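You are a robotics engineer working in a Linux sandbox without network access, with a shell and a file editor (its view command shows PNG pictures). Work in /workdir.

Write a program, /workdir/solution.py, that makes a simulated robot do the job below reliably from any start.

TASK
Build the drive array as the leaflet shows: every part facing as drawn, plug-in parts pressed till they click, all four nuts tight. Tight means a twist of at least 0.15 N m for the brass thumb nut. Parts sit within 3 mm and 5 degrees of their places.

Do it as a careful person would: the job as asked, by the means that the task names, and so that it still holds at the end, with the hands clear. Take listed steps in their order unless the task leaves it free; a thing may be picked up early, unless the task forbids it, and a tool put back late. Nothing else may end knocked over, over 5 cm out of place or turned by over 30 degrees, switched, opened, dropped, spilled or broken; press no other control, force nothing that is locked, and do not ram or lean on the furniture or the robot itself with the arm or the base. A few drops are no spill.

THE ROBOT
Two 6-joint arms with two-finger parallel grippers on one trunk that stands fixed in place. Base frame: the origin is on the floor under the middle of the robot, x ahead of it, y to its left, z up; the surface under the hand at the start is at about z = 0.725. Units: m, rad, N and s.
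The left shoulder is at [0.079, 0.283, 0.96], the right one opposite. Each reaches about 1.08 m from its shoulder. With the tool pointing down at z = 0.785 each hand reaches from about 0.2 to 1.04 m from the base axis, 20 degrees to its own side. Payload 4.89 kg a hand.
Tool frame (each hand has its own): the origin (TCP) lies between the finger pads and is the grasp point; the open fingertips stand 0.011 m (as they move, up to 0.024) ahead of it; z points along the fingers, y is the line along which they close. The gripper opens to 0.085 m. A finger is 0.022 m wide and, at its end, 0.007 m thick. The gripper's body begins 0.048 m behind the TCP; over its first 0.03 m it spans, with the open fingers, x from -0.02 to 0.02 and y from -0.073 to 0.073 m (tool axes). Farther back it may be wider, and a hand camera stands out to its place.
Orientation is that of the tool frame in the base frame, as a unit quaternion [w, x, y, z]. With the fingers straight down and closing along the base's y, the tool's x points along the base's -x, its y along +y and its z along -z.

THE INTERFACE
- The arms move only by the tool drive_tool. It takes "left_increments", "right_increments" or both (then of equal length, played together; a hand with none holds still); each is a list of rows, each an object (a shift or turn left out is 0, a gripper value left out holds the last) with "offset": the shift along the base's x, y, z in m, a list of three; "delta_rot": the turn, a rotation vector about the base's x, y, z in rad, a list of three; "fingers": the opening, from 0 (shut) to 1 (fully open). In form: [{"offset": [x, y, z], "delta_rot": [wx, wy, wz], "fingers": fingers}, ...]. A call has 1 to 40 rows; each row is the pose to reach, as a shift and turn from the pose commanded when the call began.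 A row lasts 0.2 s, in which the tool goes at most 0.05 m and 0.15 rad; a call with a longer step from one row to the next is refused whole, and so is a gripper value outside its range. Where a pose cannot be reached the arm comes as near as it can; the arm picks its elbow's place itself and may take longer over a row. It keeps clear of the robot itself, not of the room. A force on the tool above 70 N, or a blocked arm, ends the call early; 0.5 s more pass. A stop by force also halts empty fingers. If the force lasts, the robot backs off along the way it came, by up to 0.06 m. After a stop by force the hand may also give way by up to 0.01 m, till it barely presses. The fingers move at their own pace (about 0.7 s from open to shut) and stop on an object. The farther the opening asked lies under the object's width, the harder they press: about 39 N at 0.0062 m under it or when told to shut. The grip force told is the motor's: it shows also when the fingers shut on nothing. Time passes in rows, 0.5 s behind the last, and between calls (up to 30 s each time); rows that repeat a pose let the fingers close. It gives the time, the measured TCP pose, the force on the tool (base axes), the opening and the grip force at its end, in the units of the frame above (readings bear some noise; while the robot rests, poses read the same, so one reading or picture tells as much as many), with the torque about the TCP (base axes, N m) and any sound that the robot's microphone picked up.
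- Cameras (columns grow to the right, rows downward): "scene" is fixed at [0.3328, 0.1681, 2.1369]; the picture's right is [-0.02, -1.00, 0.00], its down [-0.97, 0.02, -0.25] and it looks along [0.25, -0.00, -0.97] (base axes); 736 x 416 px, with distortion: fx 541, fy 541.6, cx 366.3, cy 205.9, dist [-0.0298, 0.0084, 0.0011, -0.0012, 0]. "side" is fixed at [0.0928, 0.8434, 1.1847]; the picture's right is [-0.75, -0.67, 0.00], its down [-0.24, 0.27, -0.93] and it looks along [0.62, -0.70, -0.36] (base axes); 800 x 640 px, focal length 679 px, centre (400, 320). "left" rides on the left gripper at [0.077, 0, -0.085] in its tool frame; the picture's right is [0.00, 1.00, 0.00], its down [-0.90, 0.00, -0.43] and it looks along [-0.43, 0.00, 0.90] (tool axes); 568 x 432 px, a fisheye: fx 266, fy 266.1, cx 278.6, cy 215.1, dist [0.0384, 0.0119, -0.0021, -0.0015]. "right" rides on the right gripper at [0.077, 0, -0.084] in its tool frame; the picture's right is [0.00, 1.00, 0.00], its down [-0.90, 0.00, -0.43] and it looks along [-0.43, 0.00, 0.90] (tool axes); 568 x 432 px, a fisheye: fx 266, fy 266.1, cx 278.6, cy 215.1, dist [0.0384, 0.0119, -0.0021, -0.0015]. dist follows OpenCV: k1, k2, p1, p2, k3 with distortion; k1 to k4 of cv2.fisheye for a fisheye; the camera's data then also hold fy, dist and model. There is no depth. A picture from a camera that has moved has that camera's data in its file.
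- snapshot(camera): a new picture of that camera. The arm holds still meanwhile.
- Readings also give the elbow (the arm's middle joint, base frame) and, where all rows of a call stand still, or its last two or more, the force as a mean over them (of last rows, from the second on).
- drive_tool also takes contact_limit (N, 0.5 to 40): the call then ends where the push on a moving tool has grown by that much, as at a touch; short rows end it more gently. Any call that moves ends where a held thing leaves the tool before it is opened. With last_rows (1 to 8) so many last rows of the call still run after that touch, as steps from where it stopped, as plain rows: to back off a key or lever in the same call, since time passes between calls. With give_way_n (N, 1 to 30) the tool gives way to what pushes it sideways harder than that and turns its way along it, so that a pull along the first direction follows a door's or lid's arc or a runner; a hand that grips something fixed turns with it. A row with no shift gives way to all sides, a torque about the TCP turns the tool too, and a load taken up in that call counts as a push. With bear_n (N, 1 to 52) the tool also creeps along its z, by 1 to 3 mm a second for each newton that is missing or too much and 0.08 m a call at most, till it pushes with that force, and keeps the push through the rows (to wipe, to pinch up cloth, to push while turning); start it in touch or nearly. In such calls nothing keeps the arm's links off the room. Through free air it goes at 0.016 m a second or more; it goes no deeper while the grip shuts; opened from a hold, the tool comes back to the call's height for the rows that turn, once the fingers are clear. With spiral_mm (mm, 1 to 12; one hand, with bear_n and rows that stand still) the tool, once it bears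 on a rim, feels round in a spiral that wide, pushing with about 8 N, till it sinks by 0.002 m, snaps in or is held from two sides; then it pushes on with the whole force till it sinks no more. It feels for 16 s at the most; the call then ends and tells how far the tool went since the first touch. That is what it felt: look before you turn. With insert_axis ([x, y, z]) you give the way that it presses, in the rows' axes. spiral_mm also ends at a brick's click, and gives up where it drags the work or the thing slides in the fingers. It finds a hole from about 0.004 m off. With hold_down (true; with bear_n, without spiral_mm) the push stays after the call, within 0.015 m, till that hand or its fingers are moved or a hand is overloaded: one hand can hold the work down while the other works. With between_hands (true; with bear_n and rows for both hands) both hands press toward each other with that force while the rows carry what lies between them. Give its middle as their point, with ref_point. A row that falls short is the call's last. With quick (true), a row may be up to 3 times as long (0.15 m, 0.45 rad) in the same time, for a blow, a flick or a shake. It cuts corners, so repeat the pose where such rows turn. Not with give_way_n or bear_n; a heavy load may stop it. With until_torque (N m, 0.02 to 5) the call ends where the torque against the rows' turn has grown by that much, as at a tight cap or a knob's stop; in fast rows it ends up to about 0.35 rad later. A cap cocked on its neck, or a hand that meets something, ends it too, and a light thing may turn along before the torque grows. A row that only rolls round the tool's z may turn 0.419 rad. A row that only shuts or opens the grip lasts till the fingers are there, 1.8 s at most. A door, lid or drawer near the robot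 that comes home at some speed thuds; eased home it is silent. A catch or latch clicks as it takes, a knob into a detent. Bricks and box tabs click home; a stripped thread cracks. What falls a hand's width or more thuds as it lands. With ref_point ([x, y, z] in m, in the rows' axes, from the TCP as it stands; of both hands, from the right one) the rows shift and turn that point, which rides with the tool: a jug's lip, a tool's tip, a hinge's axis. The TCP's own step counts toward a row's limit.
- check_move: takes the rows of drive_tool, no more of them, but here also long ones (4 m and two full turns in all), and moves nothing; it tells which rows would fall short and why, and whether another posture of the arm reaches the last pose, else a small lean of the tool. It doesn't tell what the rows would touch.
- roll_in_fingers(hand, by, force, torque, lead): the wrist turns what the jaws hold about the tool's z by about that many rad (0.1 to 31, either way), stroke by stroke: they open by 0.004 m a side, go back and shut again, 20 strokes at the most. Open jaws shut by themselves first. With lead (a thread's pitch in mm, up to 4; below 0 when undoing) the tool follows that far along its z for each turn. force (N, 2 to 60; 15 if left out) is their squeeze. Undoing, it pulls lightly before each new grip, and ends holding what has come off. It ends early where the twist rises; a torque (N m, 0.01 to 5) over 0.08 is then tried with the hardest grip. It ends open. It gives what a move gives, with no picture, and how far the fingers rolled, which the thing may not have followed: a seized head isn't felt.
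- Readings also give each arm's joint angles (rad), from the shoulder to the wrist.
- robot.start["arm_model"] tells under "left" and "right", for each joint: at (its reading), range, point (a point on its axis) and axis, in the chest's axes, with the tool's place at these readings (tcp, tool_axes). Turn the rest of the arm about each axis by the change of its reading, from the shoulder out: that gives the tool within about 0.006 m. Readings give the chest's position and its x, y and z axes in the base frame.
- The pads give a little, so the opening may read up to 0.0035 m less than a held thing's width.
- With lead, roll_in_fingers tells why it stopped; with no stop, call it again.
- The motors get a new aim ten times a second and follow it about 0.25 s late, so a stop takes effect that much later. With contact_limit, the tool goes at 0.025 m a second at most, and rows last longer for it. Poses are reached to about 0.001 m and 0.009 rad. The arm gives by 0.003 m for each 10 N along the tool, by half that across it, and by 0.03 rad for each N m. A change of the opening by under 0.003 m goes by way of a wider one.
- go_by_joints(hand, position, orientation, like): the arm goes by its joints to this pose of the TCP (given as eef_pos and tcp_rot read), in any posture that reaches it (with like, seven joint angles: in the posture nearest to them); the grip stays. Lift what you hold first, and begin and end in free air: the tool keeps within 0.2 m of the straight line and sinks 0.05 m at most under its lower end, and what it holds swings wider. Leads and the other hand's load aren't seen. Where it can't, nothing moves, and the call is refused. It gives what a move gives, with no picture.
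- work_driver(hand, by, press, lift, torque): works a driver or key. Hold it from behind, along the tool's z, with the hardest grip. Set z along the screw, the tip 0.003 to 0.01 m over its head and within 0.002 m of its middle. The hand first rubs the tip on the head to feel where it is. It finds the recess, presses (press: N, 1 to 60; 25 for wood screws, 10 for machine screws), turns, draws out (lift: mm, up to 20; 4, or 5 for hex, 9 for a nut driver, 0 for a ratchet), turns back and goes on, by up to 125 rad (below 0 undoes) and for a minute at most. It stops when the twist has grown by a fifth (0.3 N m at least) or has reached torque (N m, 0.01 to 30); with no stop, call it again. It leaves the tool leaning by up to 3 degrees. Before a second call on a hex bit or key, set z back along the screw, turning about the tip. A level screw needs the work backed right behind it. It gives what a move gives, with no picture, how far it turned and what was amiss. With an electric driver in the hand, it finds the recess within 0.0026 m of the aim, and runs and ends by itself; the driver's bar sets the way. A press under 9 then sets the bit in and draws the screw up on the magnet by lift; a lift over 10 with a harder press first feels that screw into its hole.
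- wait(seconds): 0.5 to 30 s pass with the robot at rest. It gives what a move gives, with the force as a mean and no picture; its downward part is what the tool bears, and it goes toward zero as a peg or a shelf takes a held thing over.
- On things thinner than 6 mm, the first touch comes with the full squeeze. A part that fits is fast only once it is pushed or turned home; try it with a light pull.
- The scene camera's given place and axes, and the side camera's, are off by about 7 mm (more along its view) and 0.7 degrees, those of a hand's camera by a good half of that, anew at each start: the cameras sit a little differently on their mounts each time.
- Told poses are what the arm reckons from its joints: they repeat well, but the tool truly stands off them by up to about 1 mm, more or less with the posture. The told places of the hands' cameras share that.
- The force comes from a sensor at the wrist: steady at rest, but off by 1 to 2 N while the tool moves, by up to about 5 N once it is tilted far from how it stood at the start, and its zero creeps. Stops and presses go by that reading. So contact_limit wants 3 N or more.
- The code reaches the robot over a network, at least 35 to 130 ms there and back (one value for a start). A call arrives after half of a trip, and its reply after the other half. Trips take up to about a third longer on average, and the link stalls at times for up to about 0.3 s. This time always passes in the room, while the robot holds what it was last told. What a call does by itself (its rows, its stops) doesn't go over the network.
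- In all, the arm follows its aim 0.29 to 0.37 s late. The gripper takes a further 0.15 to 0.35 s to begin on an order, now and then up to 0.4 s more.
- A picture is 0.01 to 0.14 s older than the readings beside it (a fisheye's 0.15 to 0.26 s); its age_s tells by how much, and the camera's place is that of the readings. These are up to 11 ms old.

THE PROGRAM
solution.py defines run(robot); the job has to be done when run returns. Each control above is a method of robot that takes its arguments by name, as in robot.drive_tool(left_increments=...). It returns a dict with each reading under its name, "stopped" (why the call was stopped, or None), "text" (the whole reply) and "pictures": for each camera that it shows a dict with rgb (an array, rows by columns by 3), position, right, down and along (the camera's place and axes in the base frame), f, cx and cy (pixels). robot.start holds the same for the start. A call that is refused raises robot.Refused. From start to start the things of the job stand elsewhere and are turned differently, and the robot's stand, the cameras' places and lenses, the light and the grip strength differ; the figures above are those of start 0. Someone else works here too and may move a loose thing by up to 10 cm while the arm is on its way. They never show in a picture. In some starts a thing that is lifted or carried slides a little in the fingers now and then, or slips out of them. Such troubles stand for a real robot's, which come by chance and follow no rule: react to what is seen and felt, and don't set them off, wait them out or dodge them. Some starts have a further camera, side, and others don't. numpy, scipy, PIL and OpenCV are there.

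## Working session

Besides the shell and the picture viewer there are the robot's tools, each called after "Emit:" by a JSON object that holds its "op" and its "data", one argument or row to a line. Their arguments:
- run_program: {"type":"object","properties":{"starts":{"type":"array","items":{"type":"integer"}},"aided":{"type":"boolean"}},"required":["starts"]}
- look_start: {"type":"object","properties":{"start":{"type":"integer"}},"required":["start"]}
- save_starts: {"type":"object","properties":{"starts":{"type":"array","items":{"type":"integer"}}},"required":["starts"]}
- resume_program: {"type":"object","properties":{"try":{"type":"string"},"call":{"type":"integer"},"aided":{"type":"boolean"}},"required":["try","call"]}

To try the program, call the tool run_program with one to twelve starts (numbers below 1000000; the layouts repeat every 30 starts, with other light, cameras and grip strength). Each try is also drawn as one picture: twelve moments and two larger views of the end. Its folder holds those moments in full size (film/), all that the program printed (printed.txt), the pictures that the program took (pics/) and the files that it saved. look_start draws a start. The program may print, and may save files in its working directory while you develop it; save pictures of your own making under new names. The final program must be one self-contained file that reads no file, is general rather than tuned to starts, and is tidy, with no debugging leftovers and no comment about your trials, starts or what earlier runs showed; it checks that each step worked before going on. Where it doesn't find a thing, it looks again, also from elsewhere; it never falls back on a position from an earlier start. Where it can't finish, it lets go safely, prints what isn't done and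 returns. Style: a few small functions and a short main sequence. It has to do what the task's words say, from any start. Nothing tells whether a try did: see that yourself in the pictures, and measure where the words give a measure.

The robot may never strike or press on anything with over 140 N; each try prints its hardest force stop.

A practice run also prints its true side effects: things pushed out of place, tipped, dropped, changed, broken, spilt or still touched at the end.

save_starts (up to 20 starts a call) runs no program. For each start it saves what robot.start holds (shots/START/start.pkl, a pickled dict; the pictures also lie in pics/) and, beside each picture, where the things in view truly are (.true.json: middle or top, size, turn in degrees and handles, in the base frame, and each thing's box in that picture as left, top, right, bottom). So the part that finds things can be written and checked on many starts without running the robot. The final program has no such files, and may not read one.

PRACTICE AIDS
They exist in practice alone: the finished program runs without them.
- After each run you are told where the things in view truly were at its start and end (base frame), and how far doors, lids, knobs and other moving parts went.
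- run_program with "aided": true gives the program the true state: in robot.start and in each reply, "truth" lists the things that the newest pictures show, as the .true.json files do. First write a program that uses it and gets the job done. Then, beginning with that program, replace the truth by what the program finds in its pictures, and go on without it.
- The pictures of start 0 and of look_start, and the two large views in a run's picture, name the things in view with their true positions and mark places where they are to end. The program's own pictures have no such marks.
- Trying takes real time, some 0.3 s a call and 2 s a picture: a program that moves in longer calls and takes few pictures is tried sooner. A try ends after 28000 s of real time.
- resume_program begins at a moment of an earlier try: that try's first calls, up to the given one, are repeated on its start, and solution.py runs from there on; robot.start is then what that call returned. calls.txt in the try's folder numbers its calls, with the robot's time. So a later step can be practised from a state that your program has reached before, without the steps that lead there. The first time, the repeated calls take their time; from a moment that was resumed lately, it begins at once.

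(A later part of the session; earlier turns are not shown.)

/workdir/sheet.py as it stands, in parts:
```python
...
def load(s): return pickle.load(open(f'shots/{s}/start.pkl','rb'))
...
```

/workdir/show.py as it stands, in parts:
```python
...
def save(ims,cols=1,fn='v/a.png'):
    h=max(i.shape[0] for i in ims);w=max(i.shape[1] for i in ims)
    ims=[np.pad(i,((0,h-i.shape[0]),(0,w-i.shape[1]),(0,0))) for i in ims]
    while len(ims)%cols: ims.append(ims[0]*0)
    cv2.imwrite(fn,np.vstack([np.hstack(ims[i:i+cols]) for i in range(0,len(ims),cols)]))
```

Emit:
{"op": "run_program", "data": {
  "starts": [30,31,32,33,34,35,36,37,38,39,42,58],
  "aided": true
}}

```text
start 30: the program ran to its end; ended at 35 s after 20 calls; force stops 0; side effects: none; picture: runs/008_start30/film.png
truly, at the start (base frame, m): cooling fan middle [0.64, -0.174, 0.755], turned -168.0 degrees; cooling fan middle [0.996, -0.143, 0.755], turned 102.0 degrees; dust filter middle [0.9, -0.1, 0.761], turned -90.0 degrees; top plate middle [0.785, 0.382, 0.739], turned -6.0 degrees; backup battery middle [0.62, 0.064, 0.735], turned -170.0 degrees; memory module middle [0.784, -0.059, 0.748], turned -90.0 degrees; memory module middle [0.784, -0.141, 0.748], turned -90.0 degrees; copper heat sink middle [0.673, 0.122, 0.737], turned 135.0 degrees; boot stick middle [0.82, -0.142, 0.753], turned -90.0 degrees; controller card middle [0.818, -0.062, 0.76], turned -90.0 degrees; array drive middle [0.695, -0.02, 0.783], turned -92.0 degrees; array drive middle [0.694, -0.048, 0.783], turned -92.0 degrees; array drive middle [0.693, -0.076, 0.783], turned -92.0 degrees; array drive middle [0.692, -0.104, 0.783], turned -92.0 degrees; brass thumb nut middle [0.612, 0.26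, 0.732], turned 173.0 degrees; brass thumb nut middle [0.618, 0.301, 0.732], turned -83.0 degrees
truly, at the end (base frame, m): cooling fan middle [0.64, -0.174, 0.755], turned -168.0 degrees; cooling fan middle [0.996, -0.143, 0.755], turned 102.0 degrees; dust filter middle [0.9, -0.1, 0.761], turned -90.0 degrees; top plate middle [0.785, 0.382, 0.739], turned -6.0 degrees; backup battery middle [0.62, 0.064, 0.735], turned -170.0 degrees; memory module middle [0.784, -0.059, 0.748], turned -90.0 degrees; memory module middle [0.784, -0.141, 0.748], turned -90.0 degrees; copper heat sink middle [0.673, 0.122, 0.737], turned 135.0 degrees; boot stick middle [0.82, -0.142, 0.753], turned -90.0 degrees; controller card middle [0.818, -0.062, 0.76], turned -90.0 degrees; array drive middle [0.695, -0.02, 0.783], turned -92.0 degrees; array drive middle [0.694, -0.048, 0.783], turned -92.0 degrees; array drive middle [0.693, -0.076, 0.783], turned -92.0 degrees; array drive middle [0.692, -0.104, 0.783], turned -92.0 degrees; brass thumb nut middle [0.612, 0.26, 0.732], turned 173.0 degrees; brass thumb nut middle [0.618, 0.301, 0.732], turned -83.0 degrees

start 31: the program ran to its end; ended at 36 s after 20 calls; force stops 0; side effects: none; picture: runs/008_start31/film.png
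truly, at the start (base frame, m): cooling fan middle [0.675, -0.27, 0.755], turned -158.0 degrees; cooling fan middle [0.83, -0.272, 0.755], turned 24.0 degrees; dust filter middle [0.902, -0.124, 0.761], turned -90.0 degrees; top plate middle [0.814, 0.454, 0.739], turned 9.0 degrees; backup battery middle [0.672, 0.188, 0.735], turned 10.0 degrees; memory module middle [0.787, -0.083, 0.748], turned -90.0 degrees; memory module middle [0.786, -0.165, 0.748], turned -90.0 degrees; copper heat sink middle [0.622, 0.13, 0.737], turned -21.0 degrees; boot stick middle [0.822, -0.166, 0.753], turned -90.0 degrees; controller card middle [0.82, -0.086, 0.76], turned -90.0 degrees; array drive middle [0.637, -0.115, 0.783], turned -72.0 degrees; array drive middle [0.646, -0.142, 0.783], turned -72.0 degrees; array drive middle [0.654, -0.169, 0.783], turned -72.0 degrees; array drive middle [0.663, -0.195, 0.783], turned -72.0 degrees; brass thumb nut middle [0.677, 0.246, 0.732], turned 61.0 degrees; brass thumb nut middle [0.655, 0.408, 0.732], turned -13.0 degrees
truly, at the end (base frame, m): cooling fan middle [0.675, -0.27, 0.755], turned -158.0 degrees; cooling fan middle [0.83, -0.272, 0.755], turned 24.0 degrees; dust filter middle [0.902, -0.124, 0.761], turned -90.0 degrees; top plate middle [0.814, 0.454, 0.739], turned 9.0 degrees; backup battery middle [0.672, 0.188, 0.735], turned 10.0 degrees; memory module middle [0.787, -0.083, 0.748], turned -90.0 degrees; memory module middle [0.786, -0.165, 0.748], turned -90.0 degrees; copper heat sink middle [0.622, 0.13, 0.737], turned -21.0 degrees; boot stick middle [0.822, -0.166, 0.753], turned -90.0 degrees; controller card middle [0.82, -0.086, 0.76], turned -90.0 degrees; array drive middle [0.637, -0.115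, 0.783], turned -72.0 degrees; array drive middle [0.646, -0.142, 0.783], turned -72.0 degrees; array drive middle [0.654, -0.169, 0.783], turned -72.0 degrees; array drive middle [0.663, -0.195, 0.783], turned -72.0 degrees; brass thumb nut middle [0.677, 0.246, 0.732], turned 61.0 degrees; brass thumb nut middle [0.655, 0.408, 0.732], turned -13.0 degrees

start 32: the program ran to its end; ended at 31 s after 19 calls; force stops 0; side effects: none; picture: runs/008_start32/film.png
truly, at the start (base frame, m): cooling fan middle [0.722, -0.236, 0.747], turned -95.0 degrees; cooling fan middle [1.007, -0.213, 0.755], turned -97.0 degrees; dust filter middle [0.894, -0.217, 0.761], turned -90.0 degrees; top plate middle [0.818, 0.327, 0.739], turned -3.0 degrees; backup battery middle [0.688, -0.061, 0.735], turned 33.0 degrees; memory module middle [0.777, -0.176, 0.748], turned -90.0 degrees; memory module middle [0.778, -0.258, 0.748], turned -90.0 degrees; copper heat sink middle [0.607, 0.2, 0.737], turned 155.0 degrees; boot stick middle [0.814, -0.259, 0.753], turned -90.0 degrees; controller card middle [0.811, -0.179, 0.76], turned -90.0 degrees; array drive middle [0.646, -0.138, 0.783], turned -83.0 degrees; array drive middle [0.649, -0.166, 0.783], turned -83.0 degrees; array drive middle [0.653, -0.194, 0.783], turned -83.0 degrees; array drive middle [0.656, -0.221, 0.783], turned -83.0 degrees; brass thumb nut middle [0.643, 0.122, 0.732], turned 19.0 degrees; brass thumb nut middle [0.702, 0.154, 0.732], turned 36.0 degrees
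truly, at the end (base frame, m): cooling fan middle [0.722, -0.236, 0.747], turned -95.0 degrees; cooling fan middle [1.007, -0.213, 0.755], turned -97.0 degrees; dust filter middle [0.894, -0.217, 0.761], turned -90.0 degrees; top plate middle [0.818, 0.327, 0.739], turned -3.0 degrees; backup battery middle [0.688, -0.061, 0.735], turned 33.0 degrees; memory module middle [0.777, -0.176, 0.748], turned -90.0 degrees; memory module middle [0.778, -0.258, 0.748], turned -90.0 degrees; copper heat sink middle [0.607, 0.2, 0.737], turned 155.0 degrees; boot stick middle [0.814, -0.259, 0.753], turned -90.0 degrees; controller card middle [0.811, -0.179, 0.76], turned -90.0 degrees; array drive middle [0.646, -0.138, 0.783], turned -83.0 degrees; array drive middle [0.649, -0.166, 0.783], turned -83.0 degrees; array drive middle [0.653, -0.194, 0.783], turned -83.0 degrees; array drive middle [0.656, -0.221, 0.783], turned -83.0 degrees; brass thumb nut middle [0.643, 0.122, 0.732], turned 19.0 degrees; brass thumb nut middle [0.702, 0.154, 0.732], turned 36.0 degrees

start 33: the program ran to its end; ended at 31 s after 19 calls; force stops 0; side effects: none; picture: runs/008_start33/film.png
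truly, at the start (base frame, m): cooling fan middle [0.875, -0.003, 0.755], turned 7.0 degrees; cooling fan middle [0.951, -0.136, 0.755], turned -104.0 degrees; dust filter middle [0.9, -0.1, 0.761], turned -90.0 degrees; top plate middle [0.758, 0.458, 0.739], turned -92.0 degrees; backup battery middle [0.671, 0.233, 0.735], turned 50.0 degrees; memory module middle [0.784, -0.059, 0.748], turned -90.0 degrees; memory module middle [0.784, -0.141, 0.748], turned -90.0 degrees; copper heat sink middle [0.625, 0.127, 0.737], turned 170.0 degrees; boot stick middle [0.82, -0.142, 0.753], turned -90.0 degrees; controller card middle [0.818, -0.062, 0.76], turned -90.0 degrees; array drive middle [0.694, -0.1, 0.783], turned -107.0 degrees; array drive middle [0.686, -0.127, 0.783], turned -107.0 degrees; array drive middle [0.677, -0.154, 0.783], turned -107.0 degrees; array drive middle [0.669, -0.181, 0.783], turned -107.0 degrees; brass thumb nut middle [0.702, 0.291, 0.732], turned 123.0 degrees; brass thumb nut middle [0.695, 0.129, 0.732], turned -41.0 degrees
truly, at the end (base frame, m): cooling fan middle [0.875, -0.003, 0.755], turned 7.0 degrees; cooling fan middle [0.951, -0.136, 0.755], turned -104.0 degrees; dust filter middle [0.9, -0.1, 0.761], turned -90.0 degrees; top plate middle [0.758, 0.458, 0.739], turned -92.0 degrees; backup battery middle [0.671, 0.233, 0.735], turned 50.0 degrees; memory module middle [0.784, -0.059, 0.748], turned -90.0 degrees; memory module middle [0.784, -0.141, 0.748], turned -90.0 degrees; copper heat sink middle [0.625, 0.127, 0.737], turned 170.0 degrees; boot stick middle [0.82, -0.142, 0.753], turned -90.0 degrees; controller card middle [0.818, -0.062, 0.76], turned -90.0 degrees; array drive middle [0.694, -0.1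, 0.783], turned -107.0 degrees; array drive middle [0.686, -0.127, 0.783], turned -107.0 degrees; array drive middle [0.677, -0.154, 0.783], turned -107.0 degrees; array drive middle [0.669, -0.181, 0.783], turned -107.0 degrees; brass thumb nut middle [0.702, 0.291, 0.732], turned 123.0 degrees; brass thumb nut middle [0.695, 0.129, 0.732], turned -41.0 degrees

start 34: the program ran to its end; ended at 37 s after 20 calls; force stops 0; side effects: none; picture: runs/008_start34/film.png
truly, at the start (base frame, m): cooling fan middle [0.428, -0.797, 0.755], turned 29.0 degrees; cooling fan middle [0.503, -0.886, 0.755], turned -126.0 degrees; dust filter middle [0.601, -0.742, 0.761], turned -135.0 degrees; top plate middle [0.902, -0.301, 0.739], turned -151.0 degrees; backup battery middle [0.558, -0.47, 0.735], turned 9.0 degrees; memory module middle [0.548, -0.631, 0.748], turned -135.0 degrees; memory module middle [0.49, -0.689, 0.748], turned -135.0 degrees; copper heat sink middle [0.595, -0.363, 0.737], turned 21.0 degrees; boot stick middle [0.515, -0.716, 0.753], turned -135.0 degrees; controller card middle [0.57, -0.657, 0.76], turned -135.0 degrees; array drive middle [0.464, -0.542, 0.783], turned -116.0 degrees; array drive middle [0.452, -0.567, 0.783], turned -116.0 degrees; array drive middle [0.44, -0.592, 0.783], turned -116.0 degrees; array drive middle [0.427, -0.617, 0.783], turned -116.0 degrees; brass thumb nut middle [0.714, -0.264, 0.732], turned -50.0 degrees; brass thumb nut middle [0.789, -0.196, 0.732], turned -17.0 degrees
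truly, at the end (base frame, m): cooling fan middle [0.428, -0.797, 0.755], turned 29.0 degrees; cooling fan middle [0.503, -0.886, 0.755], turned -126.0 degrees; dust filter middle [0.601, -0.742, 0.761], turned -135.0 degrees; top plate middle [0.902, -0.301, 0.739], turned -151.0 degrees; backup battery middle [0.558, -0.47, 0.735], turned 9.0 degrees; memory module middle [0.548, -0.631, 0.748], turned -135.0 degrees; memory module middle [0.49, -0.689, 0.748], turned -135.0 degrees; copper heat sink middle [0.595, -0.363, 0.737], turned 21.0 degrees; boot stick middle [0.515, -0.716, 0.753], turned -135.0 degrees; controller card middle [0.57, -0.657, 0.76], turned -135.0 degrees; array drive middle [0.464, -0.542, 0.783], turned -116.0 degrees; array drive middle [0.452, -0.567, 0.783], turned -116.0 degrees; array drive middle [0.44, -0.592, 0.783], turned -116.0 degrees; array drive middle [0.427, -0.617, 0.783], turned -116.0 degrees; brass thumb nut middle [0.714, -0.264, 0.732], turned -50.0 degrees; brass thumb nut middle [0.789, -0.196, 0.732], turned -17.0 degrees

start 35: the program ran to its end; ended at 31 s after 19 calls; force stops 0; side effects: none; picture: runs/008_start35/film.png
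truly, at the start (base frame, m): cooling fan middle [0.919, -0.272, 0.755], turned -7.0 degrees; cooling fan middle [1.04, -0.272, 0.755], turned 94.0 degrees; dust filter middle [0.993, -0.143, 0.761], turned -96.0 degrees; top plate middle [0.977, 0.453, 0.739], turned 15.0 degrees; backup battery middle [0.785, 0.036, 0.735], turned -19.0 degrees; memory module middle [0.881, -0.091, 0.748], turned -96.0 degrees; memory module middle [0.873, -0.173, 0.748], turned -96.0 degrees; copper heat sink middle [0.927, 0.29, 0.737], turned 161.0 degrees; boot stick middle [0.909, -0.177, 0.753], turned -96.0 degrees; controller card middle [0.914, -0.097, 0.76], turned -96.0 degrees; array drive middle [0.734, -0.114, 0.783], turned -79.0 degrees; array drive middle [0.739, -0.141, 0.783], turned -79.0 degrees; array drive middle [0.744, -0.169, 0.783], turned -79.0 degrees; array drive middle [0.749, -0.196, 0.783], turned -79.0 degrees; brass thumb nut middle [0.793, 0.283, 0.732], turned 73.0 degrees; brass thumb nut middle [0.762, 0.166, 0.732], turned 176.0 degrees
truly, at the end (base frame, m): cooling fan middle [0.919, -0.272, 0.755], turned -7.0 degrees; cooling fan middle [1.04, -0.272, 0.755], turned 94.0 degrees; dust filter middle [0.993, -0.143, 0.761], turned -96.0 degrees; top plate middle [0.977, 0.453, 0.739], turned 15.0 degrees; backup battery middle [0.785, 0.036, 0.735], turned -19.0 degrees; memory module middle [0.881, -0.091, 0.748], turned -96.0 degrees; memory module middle [0.873, -0.173, 0.748], turned -96.0 degrees; copper heat sink middle [0.927, 0.29, 0.737], turned 161.0 degrees; boot stick middle [0.909, -0.177, 0.753], turned -96.0 degrees; controller card middle [0.914, -0.097, 0.76], turned -96.0 degrees; array drive middle [0.734,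 -0.114, 0.783], turned -79.0 degrees; array drive middle [0.739, -0.141, 0.783], turned -79.0 degrees; array drive middle [0.744, -0.169, 0.783], turned -79.0 degrees; array drive middle [0.749, -0.196, 0.783], turned -79.0 degrees; brass thumb nut middle [0.793, 0.283, 0.732], turned 73.0 degrees; brass thumb nut middle [0.762, 0.166, 0.732], turned 176.0 degrees

start 36: the program ran to its end; ended at 39 s after 20 calls; force stops 0; side effects: none; picture: runs/008_start36/film.png
truly, at the start (base frame, m): cooling fan middle [0.921, -0.272, 0.755], turned 92.0 degrees; cooling fan middle [0.721, -0.287, 0.755], turned -174.0 degrees; dust filter middle [0.95, -0.132, 0.761], turned -92.0 degrees; top plate middle [0.868, 0.34, 0.739], turned -6.0 degrees; backup battery middle [0.699, 0.026, 0.735], turned -4.0 degrees; memory module middle [0.836, -0.087, 0.748], turned -92.0 degrees; memory module middle [0.833, -0.169, 0.748], turned -92.0 degrees; copper heat sink middle [0.688, 0.339, 0.737], turned -129.0 degrees; boot stick middle [0.869, -0.171, 0.753], turned -92.0 degrees; controller card middle [0.869, -0.091, 0.76], turned -92.0 degrees; array drive middle [0.739, -0.056, 0.783], turned -89.0 degrees; array drive middle [0.74, -0.084, 0.783], turned -89.0 degrees; array drive middle [0.74, -0.112, 0.783], turned -89.0 degrees; array drive middle [0.74, -0.14, 0.783], turned -89.0 degrees; brass thumb nut middle [0.834, 0.48, 0.732], turned -112.0 degrees; brass thumb nut middle [0.761, 0.502, 0.732], turned 60.0 degrees
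truly, at the end (base frame, m): cooling fan middle [0.921, -0.272, 0.755], turned 92.0 degrees; cooling fan middle [0.721, -0.287, 0.755], turned -174.0 degrees; dust filter middle [0.95, -0.132, 0.761], turned -92.0 degrees; top plate middle [0.868, 0.34, 0.739], turned -6.0 degrees; backup battery middle [0.699, 0.026, 0.735], turned -4.0 degrees; memory module middle [0.836, -0.087, 0.748], turned -92.0 degrees; memory module middle [0.833, -0.169, 0.748], turned -92.0 degrees; copper heat sink middle [0.688, 0.339, 0.737], turned -129.0 degrees; boot stick middle [0.869, -0.171, 0.753], turned -92.0 degrees; controller card middle [0.869, -0.091, 0.76], turned -92.0 degrees; array drive middle [0.739, -0.056, 0.783], turned -89.0 degrees; array drive middle [0.74, -0.084, 0.783], turned -89.0 degrees; array drive middle [0.74, -0.112, 0.783], turned -89.0 degrees; array drive middle [0.74, -0.14, 0.783], turned -89.0 degrees; brass thumb nut middle [0.834, 0.48, 0.732], turned -112.0 degrees; brass thumb nut middle [0.761, 0.502, 0.732], turned 60.0 degrees

start 37: the program ran to its end; ended at 33 s after 20 calls; force stops 0; side effects: none; picture: runs/008_start37/film.png
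truly, at the start (base frame, m): cooling fan middle [0.985, -0.132, 0.755], turned -80.0 degrees; cooling fan middle [0.805, -0.265, 0.755], turned -101.0 degrees; dust filter middle [0.9, -0.1, 0.761], turned -90.0 degrees; top plate middle [0.772, 0.414, 0.739], turned -6.0 degrees; backup battery middle [0.599, -0.124, 0.735], turned 79.0 degrees; memory module middle [0.784, -0.059, 0.748], turned -90.0 degrees; memory module middle [0.784, -0.141, 0.748], turned -90.0 degrees; copper heat sink middle [0.684, 0.139, 0.737], turned 59.0 degrees; boot stick middle [0.82, -0.142, 0.753], turned -90.0 degrees; controller card middle [0.818, -0.062, 0.76], turned -90.0 degrees; array drive middle [0.678, -0.024, 0.783], turned -75.0 degrees; array drive middle [0.685, -0.051, 0.783], turned -75.0 degrees; array drive middle [0.692, -0.078, 0.783], turned -75.0 degrees; array drive middle [0.699, -0.105, 0.783], turned -75.0 degrees; brass thumb nut middle [0.61, 0.36, 0.732], turned -31.0 degrees; brass thumb nut middle [0.764, 0.579, 0.732], turned -150.0 degrees
truly, at the end (base frame, m): cooling fan middle [0.985, -0.132, 0.755], turned -80.0 degrees; cooling fan middle [0.805, -0.265, 0.755], turned -101.0 degrees; dust filter middle [0.9, -0.1, 0.761], turned -90.0 degrees; top plate middle [0.772, 0.414, 0.739], turned -6.0 degrees; backup battery middle [0.599, -0.124, 0.735], turned 79.0 degrees; memory module middle [0.784, -0.059, 0.748], turned -90.0 degrees; memory module middle [0.784, -0.141, 0.748], turned -90.0 degrees; copper heat sink middle [0.684, 0.139, 0.737], turned 59.0 degrees; boot stick middle [0.82, -0.142, 0.753], turned -90.0 degrees; controller card middle [0.818, -0.062, 0.76], turned -90.0 degrees; array drive middle [0.678, -0.024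, 0.783], turned -75.0 degrees; array drive middle [0.685, -0.051, 0.783], turned -75.0 degrees; array drive middle [0.692, -0.078, 0.783], turned -75.0 degrees; array drive middle [0.699, -0.105, 0.783], turned -75.0 degrees; brass thumb nut middle [0.61, 0.36, 0.732], turned -31.0 degrees; brass thumb nut middle [0.764, 0.579, 0.732], turned -150.0 degrees

start 38: the program ran to its end; ended at 46 s after 22 calls; force stops 0; side effects: none; picture: runs/008_start38/film.png
truly, at the start (base frame, m): cooling fan middle [0.702, -0.188, 0.755], turned 174.0 degrees; cooling fan middle [0.731, -0.141, 0.755], turned -163.0 degrees; dust filter middle [0.914, -0.021, 0.761], turned -92.0 degrees; top plate middle [0.81, 0.424, 0.739], turned 1.0 degrees; backup battery middle [0.656, 0.084, 0.735], turned 66.0 degrees; memory module middle [0.799, 0.023, 0.748], turned -92.0 degrees; memory module middle [0.797, -0.059, 0.748], turned -92.0 degrees; copper heat sink middle [0.606, 0.404, 0.737], turned 153.0 degrees; boot stick middle [0.833, -0.061, 0.753], turned -92.0 degrees; controller card middle [0.833, 0.019, 0.76], turned -92.0 degrees; array drive middle [0.702, 0.007, 0.783], turned -102.0 degrees; array drive middle [0.697, -0.021, 0.783], turned -102.0 degrees; array drive middle [0.691, -0.048, 0.783], turned -102.0 degrees; array drive middle [0.685, -0.075, 0.783], turned -102.0 degrees; brass thumb nut middle [0.767, 0.602, 0.732], turned -58.0 degrees; brass thumb nut middle [0.677, 0.234, 0.732], turned 140.0 degrees
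truly, at the end (base frame, m): cooling fan middle [0.702, -0.188, 0.755], turned 174.0 degrees; cooling fan middle [0.731, -0.141, 0.755], turned -163.0 degrees; dust filter middle [0.914, -0.021, 0.761], turned -92.0 degrees; top plate middle [0.81, 0.424, 0.739], turned 1.0 degrees; backup battery middle [0.656, 0.084, 0.735], turned 66.0 degrees; memory module middle [0.799, 0.023, 0.748], turned -92.0 degrees; memory module middle [0.797, -0.059, 0.748], turned -92.0 degrees; copper heat sink middle [0.606, 0.404, 0.737], turned 153.0 degrees; boot stick middle [0.833, -0.061, 0.753], turned -92.0 degrees; controller card middle [0.833, 0.019, 0.76], turned -92.0 degrees; array drive middle [0.702, 0.007, 0.783], turned -102.0 degrees; array drive middle [0.697, -0.021, 0.783], turned -102.0 degrees; array drive middle [0.691, -0.048, 0.783], turned -102.0 degrees; array drive middle [0.685, -0.075, 0.783], turned -102.0 degrees; brass thumb nut middle [0.767, 0.602, 0.732], turned -58.0 degrees; brass thumb nut middle [0.677, 0.234, 0.732], turned 140.0 degrees

start 39: the program ran to its end; ended at 35 s after 21 calls; force stops 0; side effects: none; picture: runs/008_start39/film.png
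truly, at the start (base frame, m): cooling fan middle [1.058, -0.218, 0.755], turned -166.0 degrees; cooling fan middle [0.638, -0.298, 0.755], turned -126.0 degrees; dust filter middle [0.9, -0.2, 0.761], turned -90.0 degrees; top plate middle [0.762, 0.369, 0.739], turned 2.0 degrees; backup battery middle [0.665, -0.014, 0.735], turned 100.0 degrees; memory module middle [0.784, -0.159, 0.748], turned -90.0 degrees; memory module middle [0.784, -0.241, 0.748], turned -90.0 degrees; copper heat sink middle [0.682, 0.15, 0.737], turned 103.0 degrees; boot stick middle [0.82, -0.242, 0.753], turned -90.0 degrees; controller card middle [0.818, -0.162, 0.76], turned -90.0 degrees; array drive middle [0.705, -0.105, 0.783], turned -91.0 degrees; array drive middle [0.704, -0.133, 0.783], turned -91.0 degrees; array drive middle [0.704, -0.161, 0.783], turned -91.0 degrees; array drive middle [0.703, -0.189, 0.783], turned -91.0 degrees; brass thumb nut middle [0.773, 0.201, 0.732], turned 64.0 degrees; brass thumb nut middle [0.696, 0.095, 0.732], turned 37.0 degrees
truly, at the end (base frame, m): cooling fan middle [1.058, -0.218, 0.755], turned -166.0 degrees; cooling fan middle [0.638, -0.298, 0.755], turned -126.0 degrees; dust filter middle [0.9, -0.2, 0.761], turned -90.0 degrees; top plate middle [0.762, 0.369, 0.739], turned 2.0 degrees; backup battery middle [0.665, -0.014, 0.735], turned 100.0 degrees; memory module middle [0.784, -0.159, 0.748], turned -90.0 degrees; memory module middle [0.784, -0.241, 0.748], turned -90.0 degrees; copper heat sink middle [0.682, 0.15, 0.737], turned 103.0 degrees; boot stick middle [0.82, -0.242, 0.753], turned -90.0 degrees; controller card middle [0.818, -0.162, 0.76], turned -90.0 degrees; array drive middle [0.705, -0.105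, 0.783], turned -91.0 degrees; array drive middle [0.704, -0.133, 0.783], turned -91.0 degrees; array drive middle [0.704, -0.161, 0.783], turned -91.0 degrees; array drive middle [0.703, -0.189, 0.783], turned -91.0 degrees; brass thumb nut middle [0.773, 0.201, 0.732], turned 64.0 degrees; brass thumb nut middle [0.696, 0.095, 0.732], turned 37.0 degrees

start 42: the program ran to its end; ended at 41 s after 21 calls; force stops 0; side effects: none; picture: runs/008_start42/film.png
truly, at the start (base frame, m): cooling fan middle [0.866, -0.111, 0.763], turned -102.0 degrees; cooling fan middle [0.734, -0.005, 0.755], turned 176.0 degrees; dust filter middle [0.895, -0.158, 0.761], turned -102.0 degrees; top plate middle [0.806, 0.473, 0.739], turned 74.0 degrees; backup battery middle [0.622, 0.016, 0.735], turned -11.0 degrees; memory module middle [0.791, -0.093, 0.748], turned -102.0 degrees; memory module middle [0.773, -0.173, 0.748], turned -102.0 degrees; copper heat sink middle [0.669, 0.143, 0.737], turned 56.0 degrees; boot stick middle [0.808, -0.181, 0.753], turned -102.0 degrees; controller card middle [0.823, -0.103, 0.76], turned -102.0 degrees; array drive middle [0.651, -0.092, 0.783], turned -72.0 degrees; array drive middle [0.66, -0.119, 0.783], turned -72.0 degrees; array drive middle [0.668, -0.145, 0.783], turned -72.0 degrees; array drive middle [0.677, -0.172, 0.783], turned -72.0 degrees; brass thumb nut middle [0.653, 0.521, 0.732], turned 164.0 degrees; brass thumb nut middle [0.627, 0.417, 0.732], turned -176.0 degrees
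truly, at the end (base frame, m): cooling fan middle [0.866, -0.111, 0.763], turned -102.0 degrees; cooling fan middle [0.734, -0.005, 0.755], turned 176.0 degrees; dust filter middle [0.895, -0.158, 0.761], turned -102.0 degrees; top plate middle [0.806, 0.473, 0.739], turned 74.0 degrees; backup battery middle [0.622, 0.016, 0.735], turned -11.0 degrees; memory module middle [0.791, -0.093, 0.748], turned -102.0 degrees; memory module middle [0.773, -0.173, 0.748], turned -102.0 degrees; copper heat sink middle [0.669, 0.143, 0.737], turned 56.0 degrees; boot stick middle [0.808, -0.181, 0.753], turned -102.0 degrees; controller card middle [0.823, -0.103, 0.76], turned -102.0 degrees; array drive middle [0.651, -0.092, 0.783], turned -72.0 degrees; array drive middle [0.66, -0.119, 0.783], turned -72.0 degrees; array drive middle [0.668, -0.145, 0.783], turned -72.0 degrees; array drive middle [0.677, -0.172, 0.783], turned -72.0 degrees; brass thumb nut middle [0.653, 0.521, 0.732], turned 164.0 degrees; brass thumb nut middle [0.627, 0.417, 0.732], turned -176.0 degrees

start 58: the program ran to its end; ended at 31 s after 19 calls; force stops 0; side effects: none; picture: runs/008_start58/film.png
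truly, at the start (base frame, m): cooling fan middle [0.929, -0.224, 0.763], turned -10.0 degrees; cooling fan middle [1.084, -0.207, 0.755], turned 94.0 degrees; dust filter middle [0.989, -0.141, 0.761], turned -87.0 degrees; top plate middle [0.925, 0.345, 0.739], turned 0.0 degrees; backup battery middle [0.717, 0.224, 0.735], turned 128.0 degrees; memory module middle [0.871, -0.107, 0.748], turned -87.0 degrees; memory module middle [0.876, -0.189, 0.748], turned -87.0 degrees; copper heat sink middle [0.788, 0.217, 0.737], turned -144.0 degrees; boot stick middle [0.912, -0.187, 0.753], turned -87.0 degrees; controller card middle [0.905, -0.108, 0.76], turned -87.0 degrees; array drive middle [0.735, -0.081, 0.783], turned -89.0 degrees; array drive middle [0.735, -0.109, 0.783], turned -89.0 degrees; array drive middle [0.736, -0.137, 0.783], turned -89.0 degrees; array drive middle [0.736, -0.165, 0.783], turned -89.0 degrees; brass thumb nut middle [0.861, 0.465, 0.732], turned 45.0 degrees; brass thumb nut middle [0.768, 0.49, 0.732], turned -178.0 degrees
truly, at the end (base frame, m): cooling fan middle [0.929, -0.224, 0.763], turned -10.0 degrees; cooling fan middle [1.084, -0.207, 0.755], turned 94.0 degrees; dust filter middle [0.989, -0.141, 0.761], turned -87.0 degrees; top plate middle [0.925, 0.345, 0.739], turned 0.0 degrees; backup battery middle [0.717, 0.224, 0.735], turned 128.0 degrees; memory module middle [0.871, -0.107, 0.748], turned -87.0 degrees; memory module middle [0.876, -0.189, 0.748], turned -87.0 degrees; copper heat sink middle [0.788, 0.217, 0.737], turned -144.0 degrees; boot stick middle [0.912, -0.187, 0.753], turned -87.0 degrees; controller card middle [0.905, -0.108, 0.76], turned -87.0 degrees; array drive middle [0.735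, -0.081, 0.783], turned -89.0 degrees; array drive middle [0.735, -0.109, 0.783], turned -89.0 degrees; array drive middle [0.736, -0.137, 0.783], turned -89.0 degrees; array drive middle [0.736, -0.165, 0.783], turned -89.0 degrees; brass thumb nut middle [0.861, 0.465, 0.732], turned 45.0 degrees; brass thumb nut middle [0.768, 0.49, 0.732], turned -178.0 degrees
```

```bash
ls /workdir/runs
```

```text
003_start0
004_start24
005_start9
006_start22
007_start22
008_start30
008_start31
008_start32
008_start33
008_start34
008_start35
008_start36
008_start37
008_start38
008_start39
008_start42
008_start58
```

```bash
cd /workdir; cat > v1.py <<'E'
from dv import *
ims=[];im2=[]
for s in (32,34,35,42,58,33):
    D=pickle.load(open(f'runs/008_start{s}/pics.pkl','rb')); ims.append(show.gam(D['scene']['rgb'][...,::-1],.8))
show.save(ims,2)
for s,ks in ((32,(0,1)),(42,(0,1)),(58,(0,1,2)),(33,(0,2)),(39,(0,))):
    D=pickle.load(open(f'runs/008_start{s}/pics.pkl','rb'))
    for k in ks: im2.append(show.gam(D[f'fan{k}']['rgb'][::-1,::-1,::-1][40:360,130:450]))
show.save(im2,5,'v/b.png')
E
python v1.py
```

```text
(no output)
```

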